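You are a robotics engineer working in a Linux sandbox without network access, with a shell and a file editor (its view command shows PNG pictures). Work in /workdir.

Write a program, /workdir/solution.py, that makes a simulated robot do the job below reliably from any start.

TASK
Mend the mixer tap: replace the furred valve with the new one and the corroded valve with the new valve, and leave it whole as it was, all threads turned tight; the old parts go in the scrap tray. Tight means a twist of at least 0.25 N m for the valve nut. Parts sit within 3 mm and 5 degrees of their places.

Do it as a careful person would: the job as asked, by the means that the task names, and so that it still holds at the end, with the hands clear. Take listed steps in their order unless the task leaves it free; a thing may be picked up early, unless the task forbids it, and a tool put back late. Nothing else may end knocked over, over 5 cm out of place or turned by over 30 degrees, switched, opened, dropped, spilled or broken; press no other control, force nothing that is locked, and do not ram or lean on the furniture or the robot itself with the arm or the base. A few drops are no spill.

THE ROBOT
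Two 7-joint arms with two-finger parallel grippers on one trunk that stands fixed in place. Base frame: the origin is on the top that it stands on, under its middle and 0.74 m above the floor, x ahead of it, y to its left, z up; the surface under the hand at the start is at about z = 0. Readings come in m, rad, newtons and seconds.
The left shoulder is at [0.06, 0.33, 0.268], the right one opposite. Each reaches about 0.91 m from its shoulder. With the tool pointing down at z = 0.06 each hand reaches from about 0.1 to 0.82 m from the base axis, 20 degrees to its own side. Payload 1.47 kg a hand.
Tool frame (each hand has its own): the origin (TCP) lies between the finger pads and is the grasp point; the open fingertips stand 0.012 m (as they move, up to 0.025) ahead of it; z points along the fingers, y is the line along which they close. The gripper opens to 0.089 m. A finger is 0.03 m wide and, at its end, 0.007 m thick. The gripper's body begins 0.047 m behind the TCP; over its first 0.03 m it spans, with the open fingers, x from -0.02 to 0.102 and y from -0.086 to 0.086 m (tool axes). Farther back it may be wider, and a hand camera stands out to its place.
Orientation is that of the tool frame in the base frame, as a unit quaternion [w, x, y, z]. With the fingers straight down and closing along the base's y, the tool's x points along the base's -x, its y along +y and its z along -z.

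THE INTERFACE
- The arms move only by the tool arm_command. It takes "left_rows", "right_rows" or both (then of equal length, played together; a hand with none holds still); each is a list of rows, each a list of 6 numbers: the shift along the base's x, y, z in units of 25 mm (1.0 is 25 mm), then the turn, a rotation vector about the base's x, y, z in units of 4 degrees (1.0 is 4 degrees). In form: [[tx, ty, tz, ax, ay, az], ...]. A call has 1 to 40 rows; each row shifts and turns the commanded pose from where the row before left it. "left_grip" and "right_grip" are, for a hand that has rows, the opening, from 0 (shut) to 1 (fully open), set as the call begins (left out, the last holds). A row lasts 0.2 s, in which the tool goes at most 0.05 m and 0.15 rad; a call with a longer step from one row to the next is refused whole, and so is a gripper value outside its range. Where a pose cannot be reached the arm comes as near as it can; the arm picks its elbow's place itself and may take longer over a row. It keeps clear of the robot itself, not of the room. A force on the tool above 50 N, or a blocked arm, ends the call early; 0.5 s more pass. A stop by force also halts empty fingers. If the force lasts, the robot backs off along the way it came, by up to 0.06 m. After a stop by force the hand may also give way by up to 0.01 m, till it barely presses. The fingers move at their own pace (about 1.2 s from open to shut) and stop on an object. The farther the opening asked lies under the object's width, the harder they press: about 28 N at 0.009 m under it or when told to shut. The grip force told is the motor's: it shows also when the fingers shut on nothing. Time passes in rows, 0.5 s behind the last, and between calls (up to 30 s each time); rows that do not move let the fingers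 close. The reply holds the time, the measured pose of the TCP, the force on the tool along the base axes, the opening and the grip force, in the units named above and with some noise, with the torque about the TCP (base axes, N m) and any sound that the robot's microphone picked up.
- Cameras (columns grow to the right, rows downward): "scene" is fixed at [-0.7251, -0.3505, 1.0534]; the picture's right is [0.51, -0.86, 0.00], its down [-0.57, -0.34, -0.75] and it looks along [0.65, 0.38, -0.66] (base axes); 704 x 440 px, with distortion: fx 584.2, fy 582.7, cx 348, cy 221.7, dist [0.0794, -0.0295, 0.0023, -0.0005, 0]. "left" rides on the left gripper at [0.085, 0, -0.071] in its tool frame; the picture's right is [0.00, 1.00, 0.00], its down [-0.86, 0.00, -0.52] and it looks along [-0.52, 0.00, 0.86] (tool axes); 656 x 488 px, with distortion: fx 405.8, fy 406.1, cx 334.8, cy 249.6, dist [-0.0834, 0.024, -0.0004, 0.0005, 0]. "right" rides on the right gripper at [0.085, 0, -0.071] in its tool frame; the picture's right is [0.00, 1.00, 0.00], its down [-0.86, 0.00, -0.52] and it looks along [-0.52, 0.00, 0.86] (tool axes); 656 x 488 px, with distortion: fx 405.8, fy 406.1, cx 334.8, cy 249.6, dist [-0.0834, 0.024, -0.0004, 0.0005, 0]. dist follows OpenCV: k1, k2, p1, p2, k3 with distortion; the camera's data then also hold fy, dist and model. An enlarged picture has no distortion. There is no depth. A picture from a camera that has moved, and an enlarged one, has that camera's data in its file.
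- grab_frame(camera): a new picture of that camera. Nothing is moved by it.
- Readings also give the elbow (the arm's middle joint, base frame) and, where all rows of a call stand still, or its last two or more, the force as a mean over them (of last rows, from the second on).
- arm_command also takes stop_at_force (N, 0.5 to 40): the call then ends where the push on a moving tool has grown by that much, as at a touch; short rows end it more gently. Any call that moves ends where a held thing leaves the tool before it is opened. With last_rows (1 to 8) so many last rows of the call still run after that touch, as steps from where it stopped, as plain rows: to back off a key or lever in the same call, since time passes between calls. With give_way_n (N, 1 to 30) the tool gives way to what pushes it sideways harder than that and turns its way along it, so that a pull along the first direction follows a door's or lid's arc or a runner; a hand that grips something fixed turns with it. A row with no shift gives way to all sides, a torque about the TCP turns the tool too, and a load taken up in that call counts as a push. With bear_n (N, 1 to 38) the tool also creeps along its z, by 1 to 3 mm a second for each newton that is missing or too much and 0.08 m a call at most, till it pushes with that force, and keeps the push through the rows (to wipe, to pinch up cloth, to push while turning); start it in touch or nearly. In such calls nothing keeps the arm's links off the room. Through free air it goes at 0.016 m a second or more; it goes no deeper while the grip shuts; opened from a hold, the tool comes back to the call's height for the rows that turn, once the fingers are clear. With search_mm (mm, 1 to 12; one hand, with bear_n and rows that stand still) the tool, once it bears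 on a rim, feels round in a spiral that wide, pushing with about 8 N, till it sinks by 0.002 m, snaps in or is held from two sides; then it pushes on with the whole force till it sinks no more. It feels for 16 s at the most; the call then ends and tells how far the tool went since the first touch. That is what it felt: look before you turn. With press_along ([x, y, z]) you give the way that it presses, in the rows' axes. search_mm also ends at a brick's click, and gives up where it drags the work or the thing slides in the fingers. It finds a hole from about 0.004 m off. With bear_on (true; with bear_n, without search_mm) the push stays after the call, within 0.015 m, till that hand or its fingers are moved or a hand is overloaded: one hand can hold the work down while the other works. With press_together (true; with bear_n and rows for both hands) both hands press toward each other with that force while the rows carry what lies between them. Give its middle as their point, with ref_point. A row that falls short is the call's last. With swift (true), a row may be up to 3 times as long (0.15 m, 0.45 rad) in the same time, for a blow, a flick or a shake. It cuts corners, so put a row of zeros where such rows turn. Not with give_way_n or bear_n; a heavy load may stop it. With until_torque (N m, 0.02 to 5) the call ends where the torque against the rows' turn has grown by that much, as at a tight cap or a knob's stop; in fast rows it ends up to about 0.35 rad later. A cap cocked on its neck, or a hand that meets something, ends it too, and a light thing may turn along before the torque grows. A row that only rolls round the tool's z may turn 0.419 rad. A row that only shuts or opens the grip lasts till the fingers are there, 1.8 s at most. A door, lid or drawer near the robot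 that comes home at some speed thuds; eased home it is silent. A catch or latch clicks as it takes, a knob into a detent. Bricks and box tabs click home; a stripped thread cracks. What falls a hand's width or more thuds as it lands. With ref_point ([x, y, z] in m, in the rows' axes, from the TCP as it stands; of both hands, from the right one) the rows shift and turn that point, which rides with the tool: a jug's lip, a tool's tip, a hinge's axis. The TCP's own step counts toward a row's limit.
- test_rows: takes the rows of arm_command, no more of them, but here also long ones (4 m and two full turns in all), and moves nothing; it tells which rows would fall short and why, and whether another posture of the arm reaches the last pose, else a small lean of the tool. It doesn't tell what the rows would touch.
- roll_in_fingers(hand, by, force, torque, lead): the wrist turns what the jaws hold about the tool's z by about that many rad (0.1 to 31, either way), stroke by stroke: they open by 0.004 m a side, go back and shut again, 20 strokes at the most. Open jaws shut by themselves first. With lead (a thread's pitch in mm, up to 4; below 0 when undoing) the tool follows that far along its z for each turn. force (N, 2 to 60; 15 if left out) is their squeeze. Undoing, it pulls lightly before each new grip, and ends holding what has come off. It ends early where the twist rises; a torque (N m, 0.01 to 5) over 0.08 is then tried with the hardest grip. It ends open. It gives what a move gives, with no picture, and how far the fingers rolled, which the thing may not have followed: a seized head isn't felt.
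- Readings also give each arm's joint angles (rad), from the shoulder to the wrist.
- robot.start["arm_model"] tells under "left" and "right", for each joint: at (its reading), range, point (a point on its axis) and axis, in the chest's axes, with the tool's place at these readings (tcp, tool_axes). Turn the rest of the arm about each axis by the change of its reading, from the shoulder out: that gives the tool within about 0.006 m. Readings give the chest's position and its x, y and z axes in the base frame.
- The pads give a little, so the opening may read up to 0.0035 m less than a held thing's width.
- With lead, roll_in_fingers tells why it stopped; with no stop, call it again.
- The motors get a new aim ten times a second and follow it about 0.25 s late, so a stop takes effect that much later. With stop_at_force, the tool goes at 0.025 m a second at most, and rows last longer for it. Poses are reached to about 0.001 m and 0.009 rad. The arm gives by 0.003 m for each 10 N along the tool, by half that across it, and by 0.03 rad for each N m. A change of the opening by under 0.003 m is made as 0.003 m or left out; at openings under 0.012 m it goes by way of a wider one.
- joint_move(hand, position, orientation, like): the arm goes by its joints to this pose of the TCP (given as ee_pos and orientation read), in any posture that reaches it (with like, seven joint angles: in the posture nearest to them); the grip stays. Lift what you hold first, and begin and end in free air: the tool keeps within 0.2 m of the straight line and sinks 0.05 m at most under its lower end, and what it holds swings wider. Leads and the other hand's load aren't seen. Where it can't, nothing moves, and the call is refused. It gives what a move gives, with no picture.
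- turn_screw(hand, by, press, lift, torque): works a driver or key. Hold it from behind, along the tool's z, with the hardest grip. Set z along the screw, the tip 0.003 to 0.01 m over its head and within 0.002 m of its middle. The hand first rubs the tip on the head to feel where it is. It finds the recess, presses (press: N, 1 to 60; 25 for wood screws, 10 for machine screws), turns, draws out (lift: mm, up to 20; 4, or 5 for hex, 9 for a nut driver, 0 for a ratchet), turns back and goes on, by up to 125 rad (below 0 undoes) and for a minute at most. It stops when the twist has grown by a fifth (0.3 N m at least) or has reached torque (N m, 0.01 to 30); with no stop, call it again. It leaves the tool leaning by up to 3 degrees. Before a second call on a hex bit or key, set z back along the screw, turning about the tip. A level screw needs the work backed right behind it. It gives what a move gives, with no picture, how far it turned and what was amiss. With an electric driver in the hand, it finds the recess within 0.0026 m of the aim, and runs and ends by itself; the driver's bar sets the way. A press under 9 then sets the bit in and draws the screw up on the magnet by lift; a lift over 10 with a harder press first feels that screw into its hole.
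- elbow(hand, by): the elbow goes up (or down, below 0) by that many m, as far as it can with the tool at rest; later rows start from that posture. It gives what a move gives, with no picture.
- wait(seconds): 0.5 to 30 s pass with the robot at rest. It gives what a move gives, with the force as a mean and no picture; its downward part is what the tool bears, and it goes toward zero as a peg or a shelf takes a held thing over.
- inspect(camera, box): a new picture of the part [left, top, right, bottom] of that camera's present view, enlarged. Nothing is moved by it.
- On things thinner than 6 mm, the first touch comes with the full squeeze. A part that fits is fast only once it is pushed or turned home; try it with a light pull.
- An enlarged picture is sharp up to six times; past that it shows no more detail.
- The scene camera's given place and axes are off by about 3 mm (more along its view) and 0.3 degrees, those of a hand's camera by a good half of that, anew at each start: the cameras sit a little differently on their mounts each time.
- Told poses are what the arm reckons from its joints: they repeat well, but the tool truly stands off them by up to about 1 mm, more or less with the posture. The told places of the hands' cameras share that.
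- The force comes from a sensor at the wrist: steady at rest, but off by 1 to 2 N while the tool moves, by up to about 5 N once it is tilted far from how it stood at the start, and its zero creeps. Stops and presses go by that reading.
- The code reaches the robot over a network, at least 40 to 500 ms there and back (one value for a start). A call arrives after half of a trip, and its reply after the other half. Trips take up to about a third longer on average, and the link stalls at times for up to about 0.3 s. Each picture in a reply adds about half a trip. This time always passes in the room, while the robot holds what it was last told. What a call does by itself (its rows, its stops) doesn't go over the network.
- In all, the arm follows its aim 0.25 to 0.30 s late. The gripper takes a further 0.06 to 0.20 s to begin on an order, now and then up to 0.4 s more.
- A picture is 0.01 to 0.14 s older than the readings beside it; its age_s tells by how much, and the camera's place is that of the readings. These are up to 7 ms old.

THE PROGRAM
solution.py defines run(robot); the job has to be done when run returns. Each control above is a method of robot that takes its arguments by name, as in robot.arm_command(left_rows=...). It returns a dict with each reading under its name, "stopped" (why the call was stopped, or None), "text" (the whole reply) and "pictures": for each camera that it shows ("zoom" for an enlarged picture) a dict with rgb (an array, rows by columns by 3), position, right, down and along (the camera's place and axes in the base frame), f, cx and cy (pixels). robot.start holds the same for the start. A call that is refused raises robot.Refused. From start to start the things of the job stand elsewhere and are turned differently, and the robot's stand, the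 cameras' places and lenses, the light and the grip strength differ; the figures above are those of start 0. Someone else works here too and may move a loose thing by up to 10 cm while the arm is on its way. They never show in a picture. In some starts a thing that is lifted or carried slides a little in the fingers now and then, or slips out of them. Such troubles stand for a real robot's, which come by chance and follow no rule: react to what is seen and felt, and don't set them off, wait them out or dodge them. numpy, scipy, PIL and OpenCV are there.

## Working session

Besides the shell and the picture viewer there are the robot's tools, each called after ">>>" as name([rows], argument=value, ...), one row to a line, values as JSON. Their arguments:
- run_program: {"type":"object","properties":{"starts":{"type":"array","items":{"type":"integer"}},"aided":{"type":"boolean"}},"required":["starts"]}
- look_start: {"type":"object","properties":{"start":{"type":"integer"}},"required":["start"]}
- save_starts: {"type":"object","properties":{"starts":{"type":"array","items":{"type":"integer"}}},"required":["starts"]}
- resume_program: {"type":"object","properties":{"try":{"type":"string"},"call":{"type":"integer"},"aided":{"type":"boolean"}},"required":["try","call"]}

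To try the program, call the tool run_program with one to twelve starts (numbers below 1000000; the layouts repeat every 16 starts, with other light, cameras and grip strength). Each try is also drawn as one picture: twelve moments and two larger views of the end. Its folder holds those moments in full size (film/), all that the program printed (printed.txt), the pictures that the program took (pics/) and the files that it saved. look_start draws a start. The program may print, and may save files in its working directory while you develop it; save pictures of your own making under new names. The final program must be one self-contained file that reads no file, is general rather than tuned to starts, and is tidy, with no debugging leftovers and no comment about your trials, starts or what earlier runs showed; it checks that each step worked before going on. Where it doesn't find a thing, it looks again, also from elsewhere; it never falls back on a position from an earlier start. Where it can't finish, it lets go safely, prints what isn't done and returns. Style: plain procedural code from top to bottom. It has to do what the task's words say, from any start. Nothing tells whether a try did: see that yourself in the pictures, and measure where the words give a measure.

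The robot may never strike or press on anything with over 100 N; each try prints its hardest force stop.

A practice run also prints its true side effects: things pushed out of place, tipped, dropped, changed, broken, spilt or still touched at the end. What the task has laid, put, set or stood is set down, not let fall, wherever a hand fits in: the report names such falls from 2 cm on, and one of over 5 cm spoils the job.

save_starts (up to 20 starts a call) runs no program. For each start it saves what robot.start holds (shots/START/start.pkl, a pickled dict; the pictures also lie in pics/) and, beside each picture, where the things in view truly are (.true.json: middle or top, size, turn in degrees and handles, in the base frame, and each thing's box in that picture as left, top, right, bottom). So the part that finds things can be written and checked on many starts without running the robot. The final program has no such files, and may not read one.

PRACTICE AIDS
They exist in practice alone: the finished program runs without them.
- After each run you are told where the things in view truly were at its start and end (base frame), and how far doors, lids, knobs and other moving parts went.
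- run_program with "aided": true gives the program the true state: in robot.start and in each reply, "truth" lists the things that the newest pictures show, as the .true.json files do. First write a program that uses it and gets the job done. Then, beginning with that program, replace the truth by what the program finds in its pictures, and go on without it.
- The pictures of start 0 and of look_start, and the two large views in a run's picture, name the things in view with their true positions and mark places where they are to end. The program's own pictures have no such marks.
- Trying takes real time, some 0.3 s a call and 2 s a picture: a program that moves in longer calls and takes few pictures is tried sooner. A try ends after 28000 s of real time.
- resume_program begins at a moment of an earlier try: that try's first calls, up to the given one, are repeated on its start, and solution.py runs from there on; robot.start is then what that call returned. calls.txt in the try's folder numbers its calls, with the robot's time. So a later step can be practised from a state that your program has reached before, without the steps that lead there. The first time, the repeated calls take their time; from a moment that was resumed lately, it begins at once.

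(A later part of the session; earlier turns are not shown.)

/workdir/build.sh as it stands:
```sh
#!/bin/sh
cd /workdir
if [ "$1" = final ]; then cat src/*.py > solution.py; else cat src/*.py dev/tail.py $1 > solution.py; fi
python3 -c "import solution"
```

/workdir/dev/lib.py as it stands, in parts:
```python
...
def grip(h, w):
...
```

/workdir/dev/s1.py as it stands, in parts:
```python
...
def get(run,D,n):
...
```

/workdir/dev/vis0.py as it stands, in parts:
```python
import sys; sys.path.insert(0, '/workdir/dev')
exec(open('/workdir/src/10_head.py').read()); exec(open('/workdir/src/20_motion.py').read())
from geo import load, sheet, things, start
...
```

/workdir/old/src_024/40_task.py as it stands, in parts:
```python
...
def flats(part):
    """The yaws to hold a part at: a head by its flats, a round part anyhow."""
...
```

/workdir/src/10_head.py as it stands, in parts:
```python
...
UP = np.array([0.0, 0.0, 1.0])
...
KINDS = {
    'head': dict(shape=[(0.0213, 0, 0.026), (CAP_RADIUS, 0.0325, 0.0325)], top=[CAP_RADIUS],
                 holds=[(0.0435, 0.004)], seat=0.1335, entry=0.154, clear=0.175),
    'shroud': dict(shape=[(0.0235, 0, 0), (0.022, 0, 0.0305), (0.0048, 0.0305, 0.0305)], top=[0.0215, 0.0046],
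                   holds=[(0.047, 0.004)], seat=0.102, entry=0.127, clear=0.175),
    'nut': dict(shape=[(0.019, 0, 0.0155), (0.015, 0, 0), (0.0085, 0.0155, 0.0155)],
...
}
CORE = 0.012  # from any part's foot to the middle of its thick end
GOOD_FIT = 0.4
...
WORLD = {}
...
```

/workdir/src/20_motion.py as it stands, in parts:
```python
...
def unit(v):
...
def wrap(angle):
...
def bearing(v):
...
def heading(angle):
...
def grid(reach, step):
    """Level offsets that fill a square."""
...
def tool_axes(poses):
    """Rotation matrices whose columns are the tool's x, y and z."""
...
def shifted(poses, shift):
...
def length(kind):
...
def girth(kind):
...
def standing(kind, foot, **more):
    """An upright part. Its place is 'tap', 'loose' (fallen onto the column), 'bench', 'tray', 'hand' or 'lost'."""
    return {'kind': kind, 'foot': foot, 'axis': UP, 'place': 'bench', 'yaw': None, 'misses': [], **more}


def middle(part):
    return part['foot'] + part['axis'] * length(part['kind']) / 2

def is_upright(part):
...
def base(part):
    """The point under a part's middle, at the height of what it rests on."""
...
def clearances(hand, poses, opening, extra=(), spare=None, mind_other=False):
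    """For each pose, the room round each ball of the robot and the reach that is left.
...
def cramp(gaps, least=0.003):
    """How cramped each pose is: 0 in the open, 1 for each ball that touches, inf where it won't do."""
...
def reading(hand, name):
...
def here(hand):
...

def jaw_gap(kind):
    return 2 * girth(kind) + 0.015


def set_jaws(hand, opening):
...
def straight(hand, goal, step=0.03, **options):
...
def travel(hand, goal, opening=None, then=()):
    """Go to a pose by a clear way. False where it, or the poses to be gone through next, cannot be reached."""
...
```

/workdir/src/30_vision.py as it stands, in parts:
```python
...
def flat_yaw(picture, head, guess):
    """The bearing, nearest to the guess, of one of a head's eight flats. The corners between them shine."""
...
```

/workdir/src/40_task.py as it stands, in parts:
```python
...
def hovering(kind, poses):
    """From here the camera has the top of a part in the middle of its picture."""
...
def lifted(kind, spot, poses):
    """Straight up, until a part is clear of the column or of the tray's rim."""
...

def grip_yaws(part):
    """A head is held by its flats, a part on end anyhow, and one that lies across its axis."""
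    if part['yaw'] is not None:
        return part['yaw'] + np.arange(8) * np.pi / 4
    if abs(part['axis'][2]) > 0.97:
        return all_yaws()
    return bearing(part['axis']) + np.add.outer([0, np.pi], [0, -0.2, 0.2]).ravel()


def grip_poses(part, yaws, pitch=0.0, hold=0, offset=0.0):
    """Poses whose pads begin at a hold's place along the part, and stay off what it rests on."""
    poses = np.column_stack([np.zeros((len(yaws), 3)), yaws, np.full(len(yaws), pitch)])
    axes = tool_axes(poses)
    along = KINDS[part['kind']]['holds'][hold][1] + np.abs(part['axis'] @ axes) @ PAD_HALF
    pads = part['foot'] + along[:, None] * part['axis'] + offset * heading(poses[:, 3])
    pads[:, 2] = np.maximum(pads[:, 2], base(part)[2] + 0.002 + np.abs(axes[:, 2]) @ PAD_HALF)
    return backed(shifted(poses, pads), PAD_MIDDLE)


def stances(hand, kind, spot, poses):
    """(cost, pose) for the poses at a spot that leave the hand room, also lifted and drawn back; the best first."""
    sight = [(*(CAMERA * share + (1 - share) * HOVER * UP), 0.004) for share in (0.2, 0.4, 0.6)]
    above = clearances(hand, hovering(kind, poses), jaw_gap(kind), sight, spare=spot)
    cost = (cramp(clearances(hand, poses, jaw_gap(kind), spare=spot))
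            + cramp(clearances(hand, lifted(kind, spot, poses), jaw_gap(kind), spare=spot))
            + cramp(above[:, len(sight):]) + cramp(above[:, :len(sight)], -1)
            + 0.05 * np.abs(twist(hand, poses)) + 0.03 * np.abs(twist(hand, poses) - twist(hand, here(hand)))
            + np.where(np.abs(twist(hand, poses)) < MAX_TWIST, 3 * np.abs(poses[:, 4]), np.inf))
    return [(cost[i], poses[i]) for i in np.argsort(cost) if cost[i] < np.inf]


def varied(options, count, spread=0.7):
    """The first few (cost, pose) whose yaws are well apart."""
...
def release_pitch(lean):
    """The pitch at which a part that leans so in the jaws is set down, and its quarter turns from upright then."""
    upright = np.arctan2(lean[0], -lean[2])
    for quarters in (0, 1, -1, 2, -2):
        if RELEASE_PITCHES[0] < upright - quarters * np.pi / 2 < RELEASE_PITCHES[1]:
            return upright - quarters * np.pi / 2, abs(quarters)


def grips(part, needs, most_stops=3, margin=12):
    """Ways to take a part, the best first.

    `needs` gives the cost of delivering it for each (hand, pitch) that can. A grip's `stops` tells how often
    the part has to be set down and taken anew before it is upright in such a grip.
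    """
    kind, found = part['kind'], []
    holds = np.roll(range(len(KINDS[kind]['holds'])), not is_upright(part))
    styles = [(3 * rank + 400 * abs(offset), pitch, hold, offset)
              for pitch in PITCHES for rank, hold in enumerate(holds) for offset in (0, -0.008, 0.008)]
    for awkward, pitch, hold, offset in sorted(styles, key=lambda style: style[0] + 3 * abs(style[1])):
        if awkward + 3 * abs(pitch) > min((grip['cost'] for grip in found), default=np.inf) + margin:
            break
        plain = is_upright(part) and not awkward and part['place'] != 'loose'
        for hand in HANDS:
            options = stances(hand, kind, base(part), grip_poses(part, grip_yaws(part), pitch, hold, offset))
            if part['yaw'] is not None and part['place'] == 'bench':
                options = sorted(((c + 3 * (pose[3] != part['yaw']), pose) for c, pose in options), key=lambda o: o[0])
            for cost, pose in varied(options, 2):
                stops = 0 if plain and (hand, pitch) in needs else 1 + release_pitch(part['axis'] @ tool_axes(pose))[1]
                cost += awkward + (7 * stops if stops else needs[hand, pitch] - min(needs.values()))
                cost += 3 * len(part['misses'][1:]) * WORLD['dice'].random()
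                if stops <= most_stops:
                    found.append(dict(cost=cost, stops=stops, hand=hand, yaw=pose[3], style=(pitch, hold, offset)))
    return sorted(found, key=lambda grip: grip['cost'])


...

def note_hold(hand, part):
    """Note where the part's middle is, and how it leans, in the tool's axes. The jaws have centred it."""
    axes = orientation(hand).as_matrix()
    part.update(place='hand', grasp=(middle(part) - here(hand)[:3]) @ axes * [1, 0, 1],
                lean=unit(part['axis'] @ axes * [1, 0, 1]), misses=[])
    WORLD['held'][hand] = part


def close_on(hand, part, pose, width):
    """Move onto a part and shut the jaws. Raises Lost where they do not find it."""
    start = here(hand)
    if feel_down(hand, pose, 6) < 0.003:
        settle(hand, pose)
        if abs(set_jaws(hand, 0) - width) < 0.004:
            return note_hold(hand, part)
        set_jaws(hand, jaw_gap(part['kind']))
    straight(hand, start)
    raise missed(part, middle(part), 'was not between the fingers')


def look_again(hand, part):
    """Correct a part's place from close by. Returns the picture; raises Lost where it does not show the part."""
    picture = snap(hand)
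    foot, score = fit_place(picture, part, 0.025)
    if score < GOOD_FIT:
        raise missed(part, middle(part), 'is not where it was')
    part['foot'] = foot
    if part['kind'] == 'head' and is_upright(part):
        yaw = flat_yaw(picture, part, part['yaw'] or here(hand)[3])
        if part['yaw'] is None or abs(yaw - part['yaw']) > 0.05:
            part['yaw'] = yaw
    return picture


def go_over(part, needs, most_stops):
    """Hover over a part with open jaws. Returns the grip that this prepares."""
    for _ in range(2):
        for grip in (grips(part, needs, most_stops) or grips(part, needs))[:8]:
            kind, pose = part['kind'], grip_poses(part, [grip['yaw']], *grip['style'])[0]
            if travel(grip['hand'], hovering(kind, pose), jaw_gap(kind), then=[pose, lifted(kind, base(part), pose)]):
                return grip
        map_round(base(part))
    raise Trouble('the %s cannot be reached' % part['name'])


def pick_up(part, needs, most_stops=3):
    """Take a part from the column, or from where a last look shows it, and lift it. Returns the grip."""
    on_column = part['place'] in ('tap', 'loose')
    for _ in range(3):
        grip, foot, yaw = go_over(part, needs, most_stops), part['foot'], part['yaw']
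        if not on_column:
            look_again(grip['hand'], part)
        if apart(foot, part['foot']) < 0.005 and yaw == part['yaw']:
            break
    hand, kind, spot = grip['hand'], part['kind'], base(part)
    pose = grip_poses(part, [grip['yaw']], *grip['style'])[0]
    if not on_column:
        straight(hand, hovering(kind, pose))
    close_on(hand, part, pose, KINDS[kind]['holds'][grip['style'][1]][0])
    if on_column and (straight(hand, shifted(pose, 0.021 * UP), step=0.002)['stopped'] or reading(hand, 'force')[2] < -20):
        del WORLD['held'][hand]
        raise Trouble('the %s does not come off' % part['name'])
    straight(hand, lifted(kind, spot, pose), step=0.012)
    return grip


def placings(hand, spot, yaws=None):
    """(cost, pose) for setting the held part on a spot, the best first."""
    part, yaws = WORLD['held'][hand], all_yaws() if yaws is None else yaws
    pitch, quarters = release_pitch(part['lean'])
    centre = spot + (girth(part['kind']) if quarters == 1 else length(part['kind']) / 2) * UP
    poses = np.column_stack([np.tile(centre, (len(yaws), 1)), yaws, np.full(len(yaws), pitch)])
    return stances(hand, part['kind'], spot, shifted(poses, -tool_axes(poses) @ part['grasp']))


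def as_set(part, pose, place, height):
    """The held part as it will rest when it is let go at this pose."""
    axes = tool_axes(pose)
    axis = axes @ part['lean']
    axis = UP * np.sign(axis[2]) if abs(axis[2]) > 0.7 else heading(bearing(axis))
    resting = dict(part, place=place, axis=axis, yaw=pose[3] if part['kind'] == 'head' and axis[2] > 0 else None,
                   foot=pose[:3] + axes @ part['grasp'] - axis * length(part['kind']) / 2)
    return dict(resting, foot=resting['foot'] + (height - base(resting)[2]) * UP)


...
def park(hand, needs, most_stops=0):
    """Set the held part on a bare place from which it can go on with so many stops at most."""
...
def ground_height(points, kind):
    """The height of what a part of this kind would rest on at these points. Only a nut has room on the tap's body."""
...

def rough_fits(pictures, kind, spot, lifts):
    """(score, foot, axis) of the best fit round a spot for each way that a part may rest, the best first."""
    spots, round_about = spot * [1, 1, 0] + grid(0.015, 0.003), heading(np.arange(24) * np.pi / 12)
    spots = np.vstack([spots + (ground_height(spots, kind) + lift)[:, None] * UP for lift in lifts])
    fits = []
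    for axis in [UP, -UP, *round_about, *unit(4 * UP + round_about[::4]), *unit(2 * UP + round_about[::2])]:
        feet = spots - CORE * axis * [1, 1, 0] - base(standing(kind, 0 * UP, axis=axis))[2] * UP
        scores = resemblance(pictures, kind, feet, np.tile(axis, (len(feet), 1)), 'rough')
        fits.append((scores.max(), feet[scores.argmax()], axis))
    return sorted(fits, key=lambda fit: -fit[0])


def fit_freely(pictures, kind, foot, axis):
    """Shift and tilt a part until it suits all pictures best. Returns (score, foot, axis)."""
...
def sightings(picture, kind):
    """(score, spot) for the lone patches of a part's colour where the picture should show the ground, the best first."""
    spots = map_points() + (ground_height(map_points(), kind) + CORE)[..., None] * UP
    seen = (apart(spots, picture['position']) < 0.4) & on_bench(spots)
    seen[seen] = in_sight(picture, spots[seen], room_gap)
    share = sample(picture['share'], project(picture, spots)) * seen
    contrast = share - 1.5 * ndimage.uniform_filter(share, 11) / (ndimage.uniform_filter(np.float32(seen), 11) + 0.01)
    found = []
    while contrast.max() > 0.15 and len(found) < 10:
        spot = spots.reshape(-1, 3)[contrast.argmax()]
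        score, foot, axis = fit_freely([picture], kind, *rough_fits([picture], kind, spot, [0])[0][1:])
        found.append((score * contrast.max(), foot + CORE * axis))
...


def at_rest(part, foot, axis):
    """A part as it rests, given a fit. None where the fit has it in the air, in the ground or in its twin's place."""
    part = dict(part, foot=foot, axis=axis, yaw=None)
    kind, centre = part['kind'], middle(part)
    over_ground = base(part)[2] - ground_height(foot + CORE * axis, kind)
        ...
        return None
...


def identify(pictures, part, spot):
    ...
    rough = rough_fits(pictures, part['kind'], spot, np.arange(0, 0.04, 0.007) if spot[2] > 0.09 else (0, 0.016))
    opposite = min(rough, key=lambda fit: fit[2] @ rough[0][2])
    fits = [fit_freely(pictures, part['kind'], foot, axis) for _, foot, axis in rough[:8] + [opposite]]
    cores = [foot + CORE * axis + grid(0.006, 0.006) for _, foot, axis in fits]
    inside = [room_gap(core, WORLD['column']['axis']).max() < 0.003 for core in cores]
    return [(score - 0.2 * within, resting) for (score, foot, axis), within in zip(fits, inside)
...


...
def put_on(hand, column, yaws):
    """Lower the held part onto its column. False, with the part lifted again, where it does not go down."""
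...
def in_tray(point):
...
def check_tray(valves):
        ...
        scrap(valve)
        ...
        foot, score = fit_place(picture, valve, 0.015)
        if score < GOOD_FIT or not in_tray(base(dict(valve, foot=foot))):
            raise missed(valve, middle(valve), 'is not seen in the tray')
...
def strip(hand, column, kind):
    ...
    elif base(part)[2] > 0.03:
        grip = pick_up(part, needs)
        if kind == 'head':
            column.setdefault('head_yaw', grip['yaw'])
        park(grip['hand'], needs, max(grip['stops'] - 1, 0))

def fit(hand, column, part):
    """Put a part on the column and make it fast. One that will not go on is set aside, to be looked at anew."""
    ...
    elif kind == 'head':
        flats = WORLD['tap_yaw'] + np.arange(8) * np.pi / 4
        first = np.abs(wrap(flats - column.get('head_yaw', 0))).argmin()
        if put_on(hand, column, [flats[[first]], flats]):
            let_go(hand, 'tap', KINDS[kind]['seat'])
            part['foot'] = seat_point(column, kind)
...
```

View /tmp/m.png

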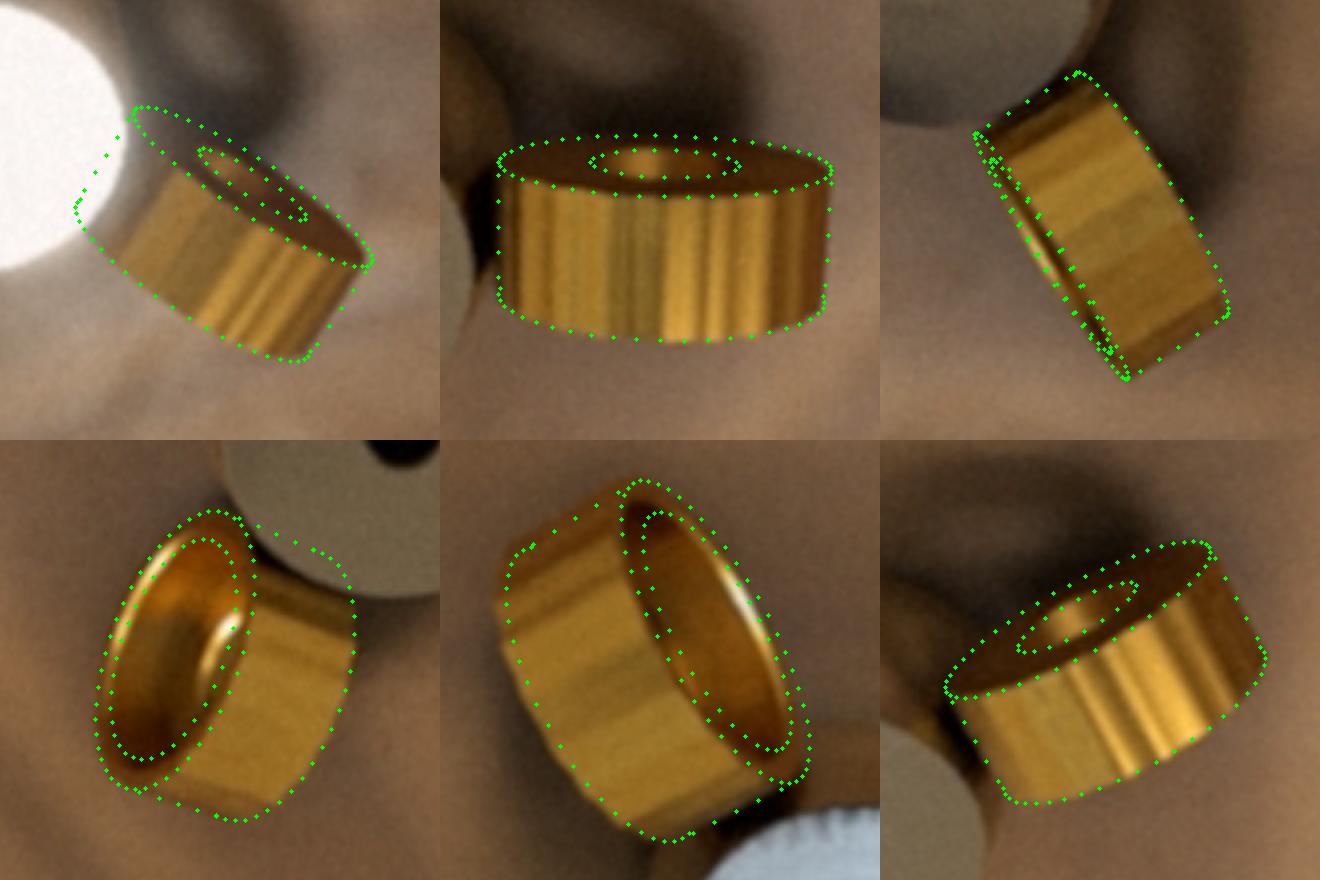

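```bash
cd /workdir && cat dev/s8.py && python3 - <<'E'
def sub(p,*pairs):
    s=open(p).read()
    for a,b in zip(pairs[::2],pairs[1::2]):
        assert s.count(a)==1,(s.count(a),a)
        s=s.replace(a,b)
    open(p,'w').write(s)
sub('src/10_head.py',
"""    \"\"\"An upright part. Its place is 'tap', 'loose' (fallen onto the column), 'bench', 'tray', 'hand' or 'lost'.\"\"\"
    return {'kind': kind, 'foot': foot, 'axis': UP, 'place': 'bench', 'yaw': None, 'misses': [], **more}
""",
"""    \"\"\"An upright part. Its place is 'tap', 'loose' (fallen onto the column), 'bench', 'tray', 'hand' or 'lost'.

    Only a head has a yaw, and a skew: the yaw of the hand that last took it, less its own.
    \"\"\"
    return {'kind': kind, 'foot': foot, 'axis': UP, 'place': 'bench', 'yaw': None, 'skew': 0.0, 'misses': [], **more}
""",
"CORE = 0.012 ", "ENDS = -1  # the hold that takes a lying part by its ends\nCORE = 0.012 ")
sub('src/20_motion.py',
"set_jaws(hand, jaw_gap(part['kind']))","set_jaws(hand, jaw_gap(part['kind'], part['hold']))",
"""def jaw_gap(kind):
    return 2 * girth(kind) + 0.015
""","""def jaw_gap(kind, hold=0):
    return (length(kind) if hold == ENDS else 2 * girth(kind)) + 0.015
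""")
sub('src/40_task.py',
'''def grip_yaws(part):
    """A head is held by its flats, a part on end anyhow, and one that lies across its axis."""
''','''def grip_yaws(part, hold):
    """A head is held by its flats, a part on end anyhow, and one that lies across its axis or by its ends."""
    if hold == ENDS:
        return bearing(part['axis']) + np.array([-1, 1]) * np.pi / 2
''',
'''    pads = part['foot'] + along[:, None] * part['axis'] + offset * heading(poses[:, 3])
''','''    pads = middle(part) + 0.55 * girth(part['kind']) * UP if hold == ENDS else part['foot'] + np.outer(along, part['axis'])
    pads = pads + offset * heading(poses[:, 3])
''',
"def stances(hand, kind, spot, poses):","def stances(hand, kind, spot, poses, hold=0):",
'''    above = clearances(hand, hovering(kind, poses), jaw_gap(kind), sight, spare=spot)
    cost = (cramp(clearances(hand, poses, jaw_gap(kind), spare=spot))
            + cramp(clearances(hand, lifted(kind, spot, poses), jaw_gap(kind), spare=spot))
''','''    above = clearances(hand, hovering(kind, poses), jaw_gap(kind, hold), sight, spare=spot)
    cost = (cramp(clearances(hand, poses, jaw_gap(kind, hold), spare=spot))
            + cramp(clearances(hand, lifted(kind, spot, poses), jaw_gap(kind, hold), spare=spot))
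''',
'''    upright = np.arctan2(lean[0], -lean[2])
''','''    if abs(lean[1]) > 0.7:
        return 0.0, 1
    upright = np.arctan2(lean[0], -lean[2])
''',
'''    holds = np.roll(range(len(KINDS[kind]['holds'])), not is_upright(part))
''','''    holds = list(np.roll(range(len(KINDS[kind]['holds'])), not is_upright(part))) + [ENDS] * int(abs(part['axis'][2]) < 0.5)
''',
'''            options = stances(hand, kind, base(part), grip_poses(part, grip_yaws(part), pitch, hold, offset))
            if part['yaw'] is not None and part['place'] == 'bench':
                options = sorted(((c + 3 * (pose[3] != part['yaw']), pose) for c, pose in options), key=lambda o: o[0])
            for cost, pose in varied(options, 2):
                stops = 0 if plain and (hand, pitch) in needs else 1 + release_pitch(part['axis'] @ tool_axes(pose))[1]
''','''            options = stances(hand, kind, base(part), grip_poses(part, grip_yaws(part, hold), pitch, hold, offset), hold)
            if part['yaw'] is not None and part['place'] == 'bench':
                options = [(c + 3 * (abs(wrap(pose[3] - part['yaw'] - part['skew'])) > 0.1), pose) for c, pose in options]
            for cost, pose in varied(sorted(options, key=lambda option: option[0]), 2):
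                stops = 1 + (hold == ENDS) + release_pitch(part['axis'] @ tool_axes(pose))[1]
                stops = 0 if plain and (hand, pitch) in needs else stops
''',
'''def note_hold(hand, part):''','''def note_hold(hand, part, hold=0):''',
'''    part.update(place='hand', grasp=(middle(part) - here(hand)[:3]) @ axes * [1, 0, 1],
                lean=unit(part['axis'] @ axes * [1, 0, 1]), misses=[])
''','''    part.update(place='hand', hold=hold, grasp=(middle(part) - here(hand)[:3]) @ axes * [1, 0, 1],
                lean=unit(part['axis'] @ axes * ([0, 1, 0] if hold == ENDS else [1, 0, 1])), misses=[])
    if part['yaw'] is not None:
        part['skew'] = round((here(hand)[3] - part['yaw']) / (np.pi / 4)) * np.pi / 4
''',
'''def close_on(hand, part, pose, width):
    """Move onto a part and shut the jaws. Raises Lost where they do not find it."""
    start = here(hand)
''','''def close_on(hand, part, pose, hold):
    """Move onto a part and shut the jaws. Raises Lost where they do not find it.

    Leaning pads may well catch an upright part by another of its holds.
    """
    start, widths = here(hand), np.array([width for width, _ in KINDS[part['kind']]['holds']] + [length(part['kind'])])
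    widths = widths[:ENDS] if is_upright(part) and pose[4] else widths[hold]
''',
'''        if abs(set_jaws(hand, 0) - width) < 0.004:
            return note_hold(hand, part)
        set_jaws(hand, jaw_gap(part['kind']))
''','''        if np.abs(set_jaws(hand, 0) - widths).min() < 0.004:
            return note_hold(hand, part, hold)
        set_jaws(hand, jaw_gap(part['kind'], hold))
''',
'''        yaw = flat_yaw(picture, part, part['yaw'] or here(hand)[3])
''','''        yaw = flat_yaw(picture, part, part['yaw'] or here(hand)[3] - part['skew'])
''',
'''            if travel(grip['hand'], hovering(kind, pose), jaw_gap(kind), then=[pose, lifted(kind, base(part), pose)]):
''','''            onward = [pose, lifted(kind, base(part), pose)]
            if travel(grip['hand'], hovering(kind, pose), jaw_gap(kind, grip['style'][1]), then=onward):
''',
"close_on(hand, part, pose, KINDS[kind]['holds'][grip['style'][1]][0])","close_on(hand, part, pose, grip['style'][1])",
"shifted(poses, -tool_axes(poses) @ part['grasp']))","shifted(poses, -tool_axes(poses) @ part['grasp']), part['hold'])",
'''    resting = dict(part, place=place, axis=axis, yaw=pose[3] if part['kind'] == 'head' and axis[2] > 0 else None,
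                   foot=pose[:3] + axes @ part['grasp'] - axis * length(part['kind']) / 2)
''','''    resting = dict(part, place=place, axis=axis, foot=pose[:3] + axes @ part['grasp'] - axis * length(part['kind']) / 2,
                   yaw=pose[3] - part['skew'] if part['kind'] == 'head' and axis[2] > 0 else None)
''',
'''    set_jaws(hand, jaw_gap(part['kind']))
    straight(hand, hovering(part['kind'], here(hand)))''','''    set_jaws(hand, jaw_gap(part['kind'], part['hold']))
    straight(hand, hovering(part['kind'], here(hand)))''',
'''    part = dict(part, foot=foot, axis=axis, yaw=None)
''','''    part = dict(part, foot=foot, axis=axis, yaw=part['yaw'] if axis[2] > 0.94 else None)
''',
'''        grip = pick_up(part, needs)
        if kind == 'head':
            column.setdefault('head_yaw', grip['yaw'])
''','''        grip = pick_up(part, needs)
''',
'''        flats = WORLD['tap_yaw'] + np.arange(8) * np.pi / 4
        first = np.abs(wrap(flats - column.get('head_yaw', 0))).argmin()
        if put_on(hand, column, [flats[[first]], flats]):
''','''        flats = WORLD['tap_yaw'] + part['skew'] + np.arange(8) * np.pi / 4
        if put_on(hand, column, [flats[:1], flats]):
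''',
'''        if score < GOOD_FIT or not in_tray(''','''        if score < 0.75 * GOOD_FIT or not in_tray(''',
'''def rough_fits(pictures, kind, spot, lifts):
    """(score, foot, axis) of the best fit round a spot for each way that a part may rest, the best first."""
    spots, round_about = spot * [1, 1, 0] + grid(0.015, 0.003), heading(np.arange(24) * np.pi / 12)
    spots = np.vstack([spots + (ground_height(spots, kind) + lift)[:, None] * UP for lift in lifts])
    fits = []
    for axis in [UP, -UP, *round_about, *unit(4 * UP + round_about[::4]), *unit(2 * UP + round_about[::2])]:
''','''def rough_fits(pictures, kind, spot, lifts=(0,), tilts=(0, 14, 27, 90, 180)):
    """(score, foot, axis) of the best fit round a spot for each way that a part may rest, the best first."""
    spots = spot * [1, 1, 0] + grid(0.015, 0.003)
    spots = np.vstack([spots + (ground_height(spots, kind) + lift)[:, None] * UP for lift in lifts])
    fits = []
    for axis in [np.cos(tilt) * UP + np.sin(tilt) * heading(yaw) for tilt in np.radians(tilts)
                 for yaw in np.linspace(0, 2 * np.pi, 1 + int(23.5 * np.sin(tilt)), endpoint=False)]:
''',
"rough_fits([picture], kind, spot, [0])[0][1:]","rough_fits([picture], kind, spot)[0][1:]",
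'''    opposite = min(rough, key=lambda fit: fit[2] @ rough[0][2])
    fits = [fit_freely(pictures, part['kind'], foot, axis) for _, foot, axis in rough[:8] + [opposite]]
''','''    opposite = min(rough, key=lambda fit: fit[2] @ rough[0][2])
    leaning = rough_fits(pictures, part['kind'], spot, tilts=(50, 72, 108, 130, 155))
    fits = [fit_freely(pictures, part['kind'], foot, axis) for _, foot, axis in rough[:8] + leaning[:3] + [opposite]]
''')
E
./build.sh
```

```text
from s1 import *
import re
# replay every IDENT of the given runs with the present code
for run in sys.argv[1:]:
    D=restore(run); W=S.WORLD; pf=picfiles(run); txt=open(f'/workdir/runs/{run}/printed.txt').read().split('\n')
    last=None; pics=[]; wide=None; out=[]
    for l in txt:
        m=re.match(r'\s+(\d+) pic',l)
        if m: pics.append(int(m.group(1)))
        if l.startswith('   sight'): wide=pics[-1]
        m=re.match(r'\s+IDENT (\d) \[([^]]*)\] (\S+)',l)
        if m and float(m.group(3))>=0.36:
            k=int(m.group(1)); spot=np.array(m.group(2).split(),float); ns=[wide]+pics[-(k-1):]
            sk=next(s for s in D['seeks'] if s['first']<=ns[-1]<=s['last']); part=dict(sk['part'],place='lost')
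            ps=[get(run,D,n) for n in ns]; W['tray']=D['log'][ns[0]-1]['tray']; cols=W['columns']
            done=sum(p['place']=='tap' for p in W['parts'] if p['name'].startswith('cold'))
            W['column']=cols[0] if done==4 and not part['name'].startswith('cold') else cols[1]
            s,q=max(S._identify(ps,part,spot),key=lambda x:x[0],default=(0,None))
            print(run[4:],ns[-1],part['name'],spot.round(2),m.group(3),'-> %.2f'%s,q and (S.middle(q).round(3).tolist(),'t%.0f'%np.degrees(np.arccos(np.clip(q['axis'][2],-1,1))),q['place']),flush=True)Traceback (most recent call last):
  File "<stdin>", line 7, in <module>
  File "<stdin>", line 4, in sub
AssertionError: (0, '    """An upright part. Its place is \'tap\', \'loose\' (fallen onto the column), \'bench\', \'tray\', \'hand\' or \'lost\'."""\n    return {\'kind\': kind, \'foot\': foot, \'axis\': UP, \'place\': \'bench\', \'yaw\': None, \'misses\': [], **more}\n')
```

```bash
cd /workdir && cat > dev/sub.py <<'E'
def sub(p,*pairs):
    s=open(p).read()
    for a,b in zip(pairs[::2],pairs[1::2]):
        assert s.count(a)==1,(s.count(a),a)
        s=s.replace(a,b)
    open(p,'w').write(s)
E
python3 - <<'E'
import sys; sys.path.insert(0,'dev')
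from sub import sub
sub('src/10_head.py',"CORE = 0.012 ", "ENDS = -1  # the hold that takes a lying part by its ends\nCORE = 0.012 ")
sub('src/20_motion.py',
"""    \"\"\"An upright part. Its place is 'tap', 'loose' (fallen onto the column), 'bench', 'tray', 'hand' or 'lost'.\"\"\"
    return {'kind': kind, 'foot': foot, 'axis': UP, 'place': 'bench', 'yaw': None, 'misses': [], **more}
""",
"""    \"\"\"An upright part. Its place is 'tap', 'loose' (fallen onto the column), 'bench', 'tray', 'hand' or 'lost'.

    Only a head has a yaw, and a skew: the yaw of the hand that last took it, less its own.
    \"\"\"
    return {'kind': kind, 'foot': foot, 'axis': UP, 'place': 'bench', 'yaw': None, 'skew': 0.0, 'misses': [], **more}
""",
"set_jaws(hand, jaw_gap(part['kind']))","set_jaws(hand, jaw_gap(part['kind'], part['hold']))",
"""def jaw_gap(kind):
    return 2 * girth(kind) + 0.015
""","""def jaw_gap(kind, hold=0):
    return (length(kind) if hold == ENDS else 2 * girth(kind)) + 0.015
""")
sub('src/40_task.py',
'''def grip_yaws(part):
    """A head is held by its flats, a part on end anyhow, and one that lies across its axis."""
''','''def grip_yaws(part, hold):
    """A head is held by its flats, a part on end anyhow, and one that lies across its axis or by its ends."""
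    if hold == ENDS:
        return bearing(part['axis']) + np.array([-1, 1]) * np.pi / 2
''',
'''    pads = part['foot'] + along[:, None] * part['axis'] + offset * heading(poses[:, 3])
''','''    pads = middle(part) + 0.55 * girth(part['kind']) * UP if hold == ENDS else part['foot'] + np.outer(along, part['axis'])
    pads = pads + offset * heading(poses[:, 3])
''',
"def stances(hand, kind, spot, poses):","def stances(hand, kind, spot, poses, hold=0):",
'''    above = clearances(hand, hovering(kind, poses), jaw_gap(kind), sight, spare=spot)
    cost = (cramp(clearances(hand, poses, jaw_gap(kind), spare=spot))
            + cramp(clearances(hand, lifted(kind, spot, poses), jaw_gap(kind), spare=spot))
''','''    above = clearances(hand, hovering(kind, poses), jaw_gap(kind, hold), sight, spare=spot)
    cost = (cramp(clearances(hand, poses, jaw_gap(kind, hold), spare=spot))
            + cramp(clearances(hand, lifted(kind, spot, poses), jaw_gap(kind, hold), spare=spot))
''',
'''    upright = np.arctan2(lean[0], -lean[2])
''','''    if abs(lean[1]) > 0.7:
        return 0.0, 1
    upright = np.arctan2(lean[0], -lean[2])
''',
'''    holds = np.roll(range(len(KINDS[kind]['holds'])), not is_upright(part))
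''','''    holds = list(np.roll(range(len(KINDS[kind]['holds'])), not is_upright(part))) + [ENDS] * int(abs(part['axis'][2]) < 0.5)
''',
'''            options = stances(hand, kind, base(part), grip_poses(part, grip_yaws(part), pitch, hold, offset))
            if part['yaw'] is not None and part['place'] == 'bench':
                options = sorted(((c + 3 * (pose[3] != part['yaw']), pose) for c, pose in options), key=lambda o: o[0])
            for cost, pose in varied(options, 2):
                stops = 0 if plain and (hand, pitch) in needs else 1 + release_pitch(part['axis'] @ tool_axes(pose))[1]
''','''            options = stances(hand, kind, base(part), grip_poses(part, grip_yaws(part, hold), pitch, hold, offset), hold)
            if part['yaw'] is not None and part['place'] == 'bench':
                options = [(c + 3 * (abs(wrap(pose[3] - part['yaw'] - part['skew'])) > 0.1), pose) for c, pose in options]
            for cost, pose in varied(sorted(options, key=lambda option: option[0]), 2):
                stops = 1 + (hold == ENDS) + release_pitch(part['axis'] @ tool_axes(pose))[1]
                stops = 0 if plain and (hand, pitch) in needs else stops
''',
'''def note_hold(hand, part):''','''def note_hold(hand, part, hold=0):''',
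'''    part.update(place='hand', grasp=(middle(part) - here(hand)[:3]) @ axes * [1, 0, 1],
                lean=unit(part['axis'] @ axes * [1, 0, 1]), misses=[])
''','''    part.update(place='hand', hold=hold, grasp=(middle(part) - here(hand)[:3]) @ axes * [1, 0, 1],
                lean=unit(part['axis'] @ axes * ([0, 1, 0] if hold == ENDS else [1, 0, 1])), misses=[])
    if part['yaw'] is not None:
        part['skew'] = round((here(hand)[3] - part['yaw']) / (np.pi / 4)) * np.pi / 4
''',
'''def close_on(hand, part, pose, width):
    """Move onto a part and shut the jaws. Raises Lost where they do not find it."""
    start = here(hand)
''','''def close_on(hand, part, pose, hold):
    """Move onto a part and shut the jaws. Raises Lost where they do not find it.

    Leaning pads may well catch an upright part by another of its holds.
    """
    start, widths = here(hand), np.array([width for width, _ in KINDS[part['kind']]['holds']] + [length(part['kind'])])
    widths = widths[:ENDS] if is_upright(part) and pose[4] else widths[hold]
''',
'''        if abs(set_jaws(hand, 0) - width) < 0.004:
            return note_hold(hand, part)
        set_jaws(hand, jaw_gap(part['kind']))
''','''        if np.abs(set_jaws(hand, 0) - widths).min() < 0.004:
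            return note_hold(hand, part, hold)
        set_jaws(hand, jaw_gap(part['kind'], hold))
''',
'''        yaw = flat_yaw(picture, part, part['yaw'] or here(hand)[3])
''','''        yaw = flat_yaw(picture, part, part['yaw'] or here(hand)[3] - part['skew'])
''',
'''            if travel(grip['hand'], hovering(kind, pose), jaw_gap(kind), then=[pose, lifted(kind, base(part), pose)]):
''','''            onward = [pose, lifted(kind, base(part), pose)]
            if travel(grip['hand'], hovering(kind, pose), jaw_gap(kind, grip['style'][1]), then=onward):
''',
"close_on(hand, part, pose, KINDS[kind]['holds'][grip['style'][1]][0])","close_on(hand, part, pose, grip['style'][1])",
"shifted(poses, -tool_axes(poses) @ part['grasp']))","shifted(poses, -tool_axes(poses) @ part['grasp']), part['hold'])",
'''    resting = dict(part, place=place, axis=axis, yaw=pose[3] if part['kind'] == 'head' and axis[2] > 0 else None,
                   foot=pose[:3] + axes @ part['grasp'] - axis * length(part['kind']) / 2)
''','''    resting = dict(part, place=place, axis=axis, foot=pose[:3] + axes @ part['grasp'] - axis * length(part['kind']) / 2,
                   yaw=pose[3] - part['skew'] if part['kind'] == 'head' and axis[2] > 0 else None)
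''',
'''    set_jaws(hand, jaw_gap(part['kind']))
    straight(hand, hovering(part['kind'], here(hand)))''','''    set_jaws(hand, jaw_gap(part['kind'], part['hold']))
    straight(hand, hovering(part['kind'], here(hand)))''',
'''    part = dict(part, foot=foot, axis=axis, yaw=None)
''','''    part = dict(part, foot=foot, axis=axis, yaw=part['yaw'] if axis[2] > 0.94 else None)
''',
'''        grip = pick_up(part, needs)
        if kind == 'head':
            column.setdefault('head_yaw', grip['yaw'])
''','''        grip = pick_up(part, needs)
''',
'''        flats = WORLD['tap_yaw'] + np.arange(8) * np.pi / 4
        first = np.abs(wrap(flats - column.get('head_yaw', 0))).argmin()
        if put_on(hand, column, [flats[[first]], flats]):
''','''        flats = WORLD['tap_yaw'] + part['skew'] + np.arange(8) * np.pi / 4
        if put_on(hand, column, [flats[:1], flats]):
''',
'''        if score < GOOD_FIT or not in_tray(''','''        if score < 0.75 * GOOD_FIT or not in_tray(''',
'''def rough_fits(pictures, kind, spot, lifts):
    """(score, foot, axis) of the best fit round a spot for each way that a part may rest, the best first."""
    spots, round_about = spot * [1, 1, 0] + grid(0.015, 0.003), heading(np.arange(24) * np.pi / 12)
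    spots = np.vstack([spots + (ground_height(spots, kind) + lift)[:, None] * UP for lift in lifts])
    fits = []
    for axis in [UP, -UP, *round_about, *unit(4 * UP + round_about[::4]), *unit(2 * UP + round_about[::2])]:
''','''def rough_fits(pictures, kind, spot, lifts=(0,), tilts=(0, 14, 27, 90, 180)):
    """(score, foot, axis) of the best fit round a spot for each way that a part may rest, the best first."""
    spots = spot * [1, 1, 0] + grid(0.015, 0.003)
    spots = np.vstack([spots + (ground_height(spots, kind) + lift)[:, None] * UP for lift in lifts])
    fits = []
    for axis in [np.cos(tilt) * UP + np.sin(tilt) * heading(yaw) for tilt in np.radians(tilts)
                 for yaw in np.linspace(0, 2 * np.pi, 1 + int(23.5 * np.sin(tilt)), endpoint=False)]:
''',
"rough_fits([picture], kind, spot, [0])[0][1:]","rough_fits([picture], kind, spot)[0][1:]",
'''    opposite = min(rough, key=lambda fit: fit[2] @ rough[0][2])
    fits = [fit_freely(pictures, part['kind'], foot, axis) for _, foot, axis in rough[:8] + [opposite]]
''','''    opposite = min(rough, key=lambda fit: fit[2] @ rough[0][2])
    leaning = rough_fits(pictures, part['kind'], spot, tilts=(50, 72, 108, 130, 155))
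    fits = [fit_freely(pictures, part['kind'], foot, axis) for _, foot, axis in rough[:8] + leaning[:3] + [opposite]]
''')
E
./build.sh; cd dev; (python3 s8.py 030_start55 030_start49 030_start65 > /tmp/a.txt &  python3 s8.py 031_start103 031_start97 028_start49 028_start55 028_start64 > /tmp/b.txt; wait); cat /tmp/a.txt /tmp/b.txt | cut -c1-130
```

```text
start55 72 hot head [0.35 0.03 0.01] 1.10 -> 1.11 ([0.347, 0.031, 0.016], 't0', 'bench')
start55 150 hot nut [ 0.42 -0.14  0.02] 0.94 -> 0.94 ([0.422, -0.144, 0.008], 't180', 'bench')
start55 219 hot valve [ 0.23 -0.37  0.05] 0.68 -> 0.68 ([0.237, -0.379, 0.026], 't70', 'bench')
start55 567 cold head [ 0.3  -0.    0.01] 1.07 -> 1.07 ([0.301, 0.0, 0.016], 't0', 'bench')
start55 697 cold nut [ 0.42 -0.01  0.02] 0.41 -> 0.60 ([0.42, -0.009, 0.019], 't90', 'bench')
start55 806 cold valve [ 0.2  -0.19  0.14] 0.43 -> 0.43 ([0.204, -0.192, 0.122], 't177', 'loose')
start55 812 cold valve [ 0.2  -0.19  0.1 ] 0.44 -> 0.43 ([0.204, -0.191, 0.128], 't177', 'loose')
start55 849 cold valve [ 0.64 -0.19  0.01] 0.57 -> 0.57 ([0.641, -0.209, 0.012], 't90', 'bench')
start55 953 new valve [0.04 0.11 0.06] 0.66 -> 0.66 ([0.028, 0.108, 0.033], 't0', 'bench')
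start55 1009 cold nut [ 0.2  -0.19  0.12] 0.48 -> 0.48 ([0.207, -0.188, 0.109], 't173', 'loose')
start55 1021 cold nut [ 0.42 -0.01  0.02] 0.49 -> 0.53 ([0.42, -0.01, 0.019], 't90', 'bench')
start55 1055 cold nut [ 0.2  -0.19  0.12] 0.54 -> 0.54 ([0.203, -0.192, 0.118], 't11', 'loose')
start55 1075 cold nut [ 0.42 -0.02  0.  ] 0.38 -> 0.49 ([0.419, -0.011, 0.02], 't73', 'bench')
start55 1103 cold nut [ 0.2  -0.19  0.12] 0.38 -> 0.39 ([0.201, -0.192, 0.11], 't8', 'loose')
start55 1112 cold nut [ 0.42 -0.01  0.02] 0.41 -> 0.58 ([0.42, -0.01, 0.019], 't90', 'bench')
start55 1171 cold nut [ 0.2  -0.19  0.12] 0.54 -> 0.54 ([0.204, -0.193, 0.115], 't15', 'loose')
start55 1276 cold nut [ 0.42 -0.01  0.02] 0.41 -> 0.44 ([0.42, -0.008, 0.02], 't108', 'bench')
start55 1304 cold nut [ 0.2  -0.19  0.12] 0.47 -> 0.47 ([0.205, -0.191, 0.121], 't4', 'loose')
start55 1316 cold nut [ 0.42 -0.01  0.02] 0.45 -> 0.53 ([0.418, -0.01, 0.02], 't108', 'bench')
start55 1423 cold nut [ 0.41 -0.02  0.02] 0.36 -> 0.51 ([0.421, -0.009, 0.019], 't90', 'bench')
start55 1443 cold nut [ 0.2  -0.19  0.12] 0.40 -> 0.40 ([0.199, -0.19, 0.115], 't17', 'loose')
start49 103 hot head [ 0.37 -0.15  0.02] 0.85 -> 0.85 ([0.371, -0.149, 0.021], 't90', 'bench')
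start49 140 hot shroud [ 0.23 -0.06  0.1 ] 0.36 -> 0.36 ([0.231, -0.053, 0.091], 't115', 'bench')
start49 149 hot shroud [ 0.56 -0.14  0.01] 1.01 -> 1.01 ([0.556, -0.138, 0.015], 't0', 'bench')
start49 194 hot nut [0.35 0.1  0.02] 0.82 -> 0.82 ([0.348, 0.111, 0.008], 't180', 'bench')
start49 321 hot nut [ 0.37 -0.02  0.02] 1.39 -> 1.39 ([0.37, -0.024, 0.008], 't0', 'bench')
start49 478 hot head [ 0.35 -0.06  0.01] 0.94 -> 0.94 ([0.35, -0.061, 0.016], 't0', 'bench')
start49 709 cold nut [0.34 0.02 0.02] 1.40 -> 1.40 ([0.337, 0.025, 0.008], 't0', 'bench')
start49 773 cold valve [ 0.21 -0.29  0.1 ] 0.45 -> 0.46 ([0.209, -0.292, 0.118], 't157', 'loose')
start49 791 cold valve [ 0.37 -0.31  0.01] 0.62 -> 0.60 ([0.359, -0.289, 0.03], 't90', 'bench')
start65 95 hot shroud [0.35 0.   0.02] 0.85 -> 0.85 ([0.349, 0.003, 0.015], 't180', 'bench')
start65 186 hot nut [ 0.31 -0.1   0.01] 1.44 -> 1.44 ([0.308, -0.102, 0.008], 't0', 'bench')
start65 288 new valve [ 0.27 -0.11  0.05] 0.72 -> 0.72 ([0.272, -0.111, 0.033], 't0', 'bench')
start65 728 cold valve [ 0.3  -0.57  0.06] 0.60 -> 0.60 ([0.295, -0.598, 0.03], 't63', 'bench')
start103 299 hot shroud [0.31 0.16 0.01] 1.20 -> 1.20 ([0.31, 0.162, 0.015], 't0', 'bench')
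start103 320 hot shroud [0.37 0.17 0.02] 0.87 -> 0.87 ([0.366, 0.166, 0.015], 't180', 'bench')
start103 375 hot shroud [0.29 0.21 0.01] 1.11 -> 1.10 ([0.289, 0.209, 0.015], 't0', 'bench')
start103 388 hot shroud [0.2  0.05 0.09] 0.50 -> 0.50 ([0.193, 0.034, 0.088], 't90', 'bench')
start103 399 hot shroud [0.29 0.21 0.02] 1.07 -> 1.07 ([0.288, 0.209, 0.015], 't0', 'bench')
start103 415 hot shroud [0.29 0.21 0.01] 1.12 -> 1.12 ([0.289, 0.209, 0.015], 't0', 'bench')
start103 541 cold shroud [ 0.46 -0.06  0.01] 0.79 -> 0.76 ([0.458, -0.062, 0.015], 't180', 'bench')
start97 197 new valve [ 0.27 -0.14  0.01] 0.83 -> 0.82 ([0.268, -0.135, 0.033], 't0', 'bench')
start97 231 new valve [ 0.26 -0.14  0.01] 0.79 -> 0.79 ([0.264, -0.136, 0.033], 't0', 'bench')
start49 91 hot head [ 0.48 -0.26  0.02] 0.93 -> 0.92 ([0.486, -0.243, 0.021], 't90', 'bench')
start49 117 hot shroud [ 0.3  -0.01  0.02] 0.82 -> 0.82 ([0.299, -0.009, 0.015], 't180', 'bench')
start49 167 hot nut [ 0.35 -0.08  0.01] 1.43 -> 1.43 ([0.353, -0.079, 0.008], 't0', 'bench')
start49 241 new valve [ 0.34 -0.2   0.05] 0.75 -> 0.75 ([0.321, -0.224, 0.012], 't90', 'bench')
start49 266 new valve [ 0.33 -0.21  0.05] 0.71 -> 0.71 ([0.32, -0.225, 0.012], 't90', 'bench')
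start49 287 new valve [ 0.33 -0.21  0.06] 0.73 -> 0.73 ([0.32, -0.225, 0.012], 't90', 'bench')
start49 305 new valve [ 0.33 -0.22  0.06] 0.81 -> 0.82 ([0.319, -0.224, 0.012], 't90', 'bench')
start49 429 hot nut [ 0.34 -0.12  0.01] 1.42 -> 1.42 ([0.335, -0.117, 0.008], 't0', 'bench')
start49 756 cold shroud [0.62 0.05 0.01] 0.92 -> 0.92 ([0.625, 0.051, 0.015], 't0', 'bench')
start55 70 hot head [0.32 0.08 0.01] 1.14 -> 1.14 ([0.316, 0.074, 0.016], 't0', 'bench')
start55 150 hot nut [0.26 0.1  0.02] 0.77 -> 0.78 ([0.258, 0.095, 0.008], 't0', 'bench')
start55 219 hot valve [ 0.19 -0.37  0.02] 0.66 -> 0.65 ([0.202, -0.361, 0.016], 't90', 'bench')
start55 524 cold shroud [ 0.47 -0.1   0.01] 1.19 -> 1.19 ([0.471, -0.099, 0.015], 't0', 'bench')
start64 93 hot head [0.23 0.3  0.02] 0.84 -> 0.84 ([0.227, 0.295, 0.016], 't180', 'bench')
start64 239 hot valve [0.26 0.17 0.01] 0.58 -> 0.58 ([0.252, 0.191, 0.012], 't90', 'bench')
start64 306 hot valve [0.36 0.32 0.05] 0.70 -> 0.70 ([0.377, 0.332, 0.012], 't90', 'bench')
start64 491 hot shroud [0.31 0.19 0.01] 1.18 -> 1.17 ([0.305, 0.19, 0.015], 't0', 'bench')
start64 704 cold shroud [ 0.24 -0.14  0.01] 1.15 -> 1.15 ([0.242, -0.139, 0.015], 't0', 'bench')
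start64 837 new valve [0.26 0.54 0.06] 0.74 -> 0.74 ([0.263, 0.539, 0.033], 't0', 'bench')
```

```bash
cd /workdir && cat > dev/ends.py <<'E'


_fit, _grips, _rp, _close_on = fit, grips, release_pitch, close_on
_FORCE = {}
def release_pitch(lean):
    p, q = _rp(lean)
    return (p + np.pi / 2, 1) if _FORCE.get('lean') is lean else (p, q)
def grips(part, needs, most_stops=3, margin=12):
    if _FORCE.get('ends') is part:
        g = [g for g in _grips(part, needs, 3, 100) if g['style'][1] == ENDS]
        if g: return g
    return _grips(part, needs, most_stops, margin)
def close_on(hand, part, pose, hold):
    if _FORCE.get('ends') is part: _FORCE['n'] = _FORCE.get('n', 0) + 1
    if _FORCE.get('n', 0) > 2: _FORCE.clear()
    r = _close_on(hand, part, pose, hold)
    if _FORCE.get('ends') is part: _FORCE.clear(); print('ENDS held', part['name'], reading(hand, 'opening'))
    return r
def fit(hand, column, part):
    global PITCHES
    if not part.get('laid') and is_upright(part):
        part['laid'] = True
        P, PITCHES = PITCHES, np.radians([-28])
        try: grip = pick_up(part, {(hand, 0.0): 0})
        finally: PITCHES = P
        _FORCE['lean'] = part['lean']
        park(grip['hand'], {(hand, 0.0): 0}, 3)
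        _FORCE.clear(); _FORCE['ends'] = part; print('LAID', part['name'])
    return _fit(hand, column, part)
E
sed -i 's/lambda h,p,pose,w:setattr(S.WORLD\[.robot.\],.width.,w)/lambda h,p,pose,w:setattr(S.WORLD["robot"],"width",S.KINDS[p["kind"]]["holds"][w][0] if w>=0 else S.length(p["kind"]))/' dev/mock.py
cd dev && python3 mock.py 10 1 2>&1 | cut -c1-700; cd .. && ./build.sh dev/ends.py
```

```text
== 10 | hot head l c0 s0 ->[0.4  0.41] | hot shroud l c1 s0 ->[0.34 0.52] stroke 286 ->[0.51 0.35] | hot valve l c0 s0 | new valve l c17 s1 (-15,0,0.008) ->[0.48 0.52] | new valve l c0 s0 | hot nut l c0 s0 | hot shroud l c0 s0 | hot head l c0 s0 | cold head l c0 s0 ->[0.4  0.35] | cold shroud l c1 s0 ->[0.51 0.21] stroke 286 ->[ 0.31 -0.1 ] | cold valve l c0 s0 | new valve l c0 s0 | cold nut l c0 s0 | cold shroud l c0 s0 | cold head l c0 s0
  calls 309 rows 1964 32 s

== 1 | hot head l c0 s0 ->[ 0.35 -0.05] | hot shroud l c1 s0 ->[0.29 0.07] stroke 286 ->[ 0.46 -0.1 ] | hot valve r c0 s0 | new valve l c16 s1 (55,0,-0.008) ->[0.41 0.07] | new valve l c0 s0 | hot nut l c0 s0 | hot shroud l c0 s0 | hot head l c0 s0 | cold head l c1 s0 ->[ 0.35 -0.09] | cold shroud l c1 s0 ->[ 0.49 -0.17] stroke 184 ->[0.33 0.04] | cold valve r c1 s0 (15,0,0) | new valve r c7 s1 ->[ 0.45 -0.01] | new valve l c0 s0 | cold nut l c0 s0 | cold shroud l c0 s0 | cold head l c0 s0
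  calls 357 rows 2217 40 s
```

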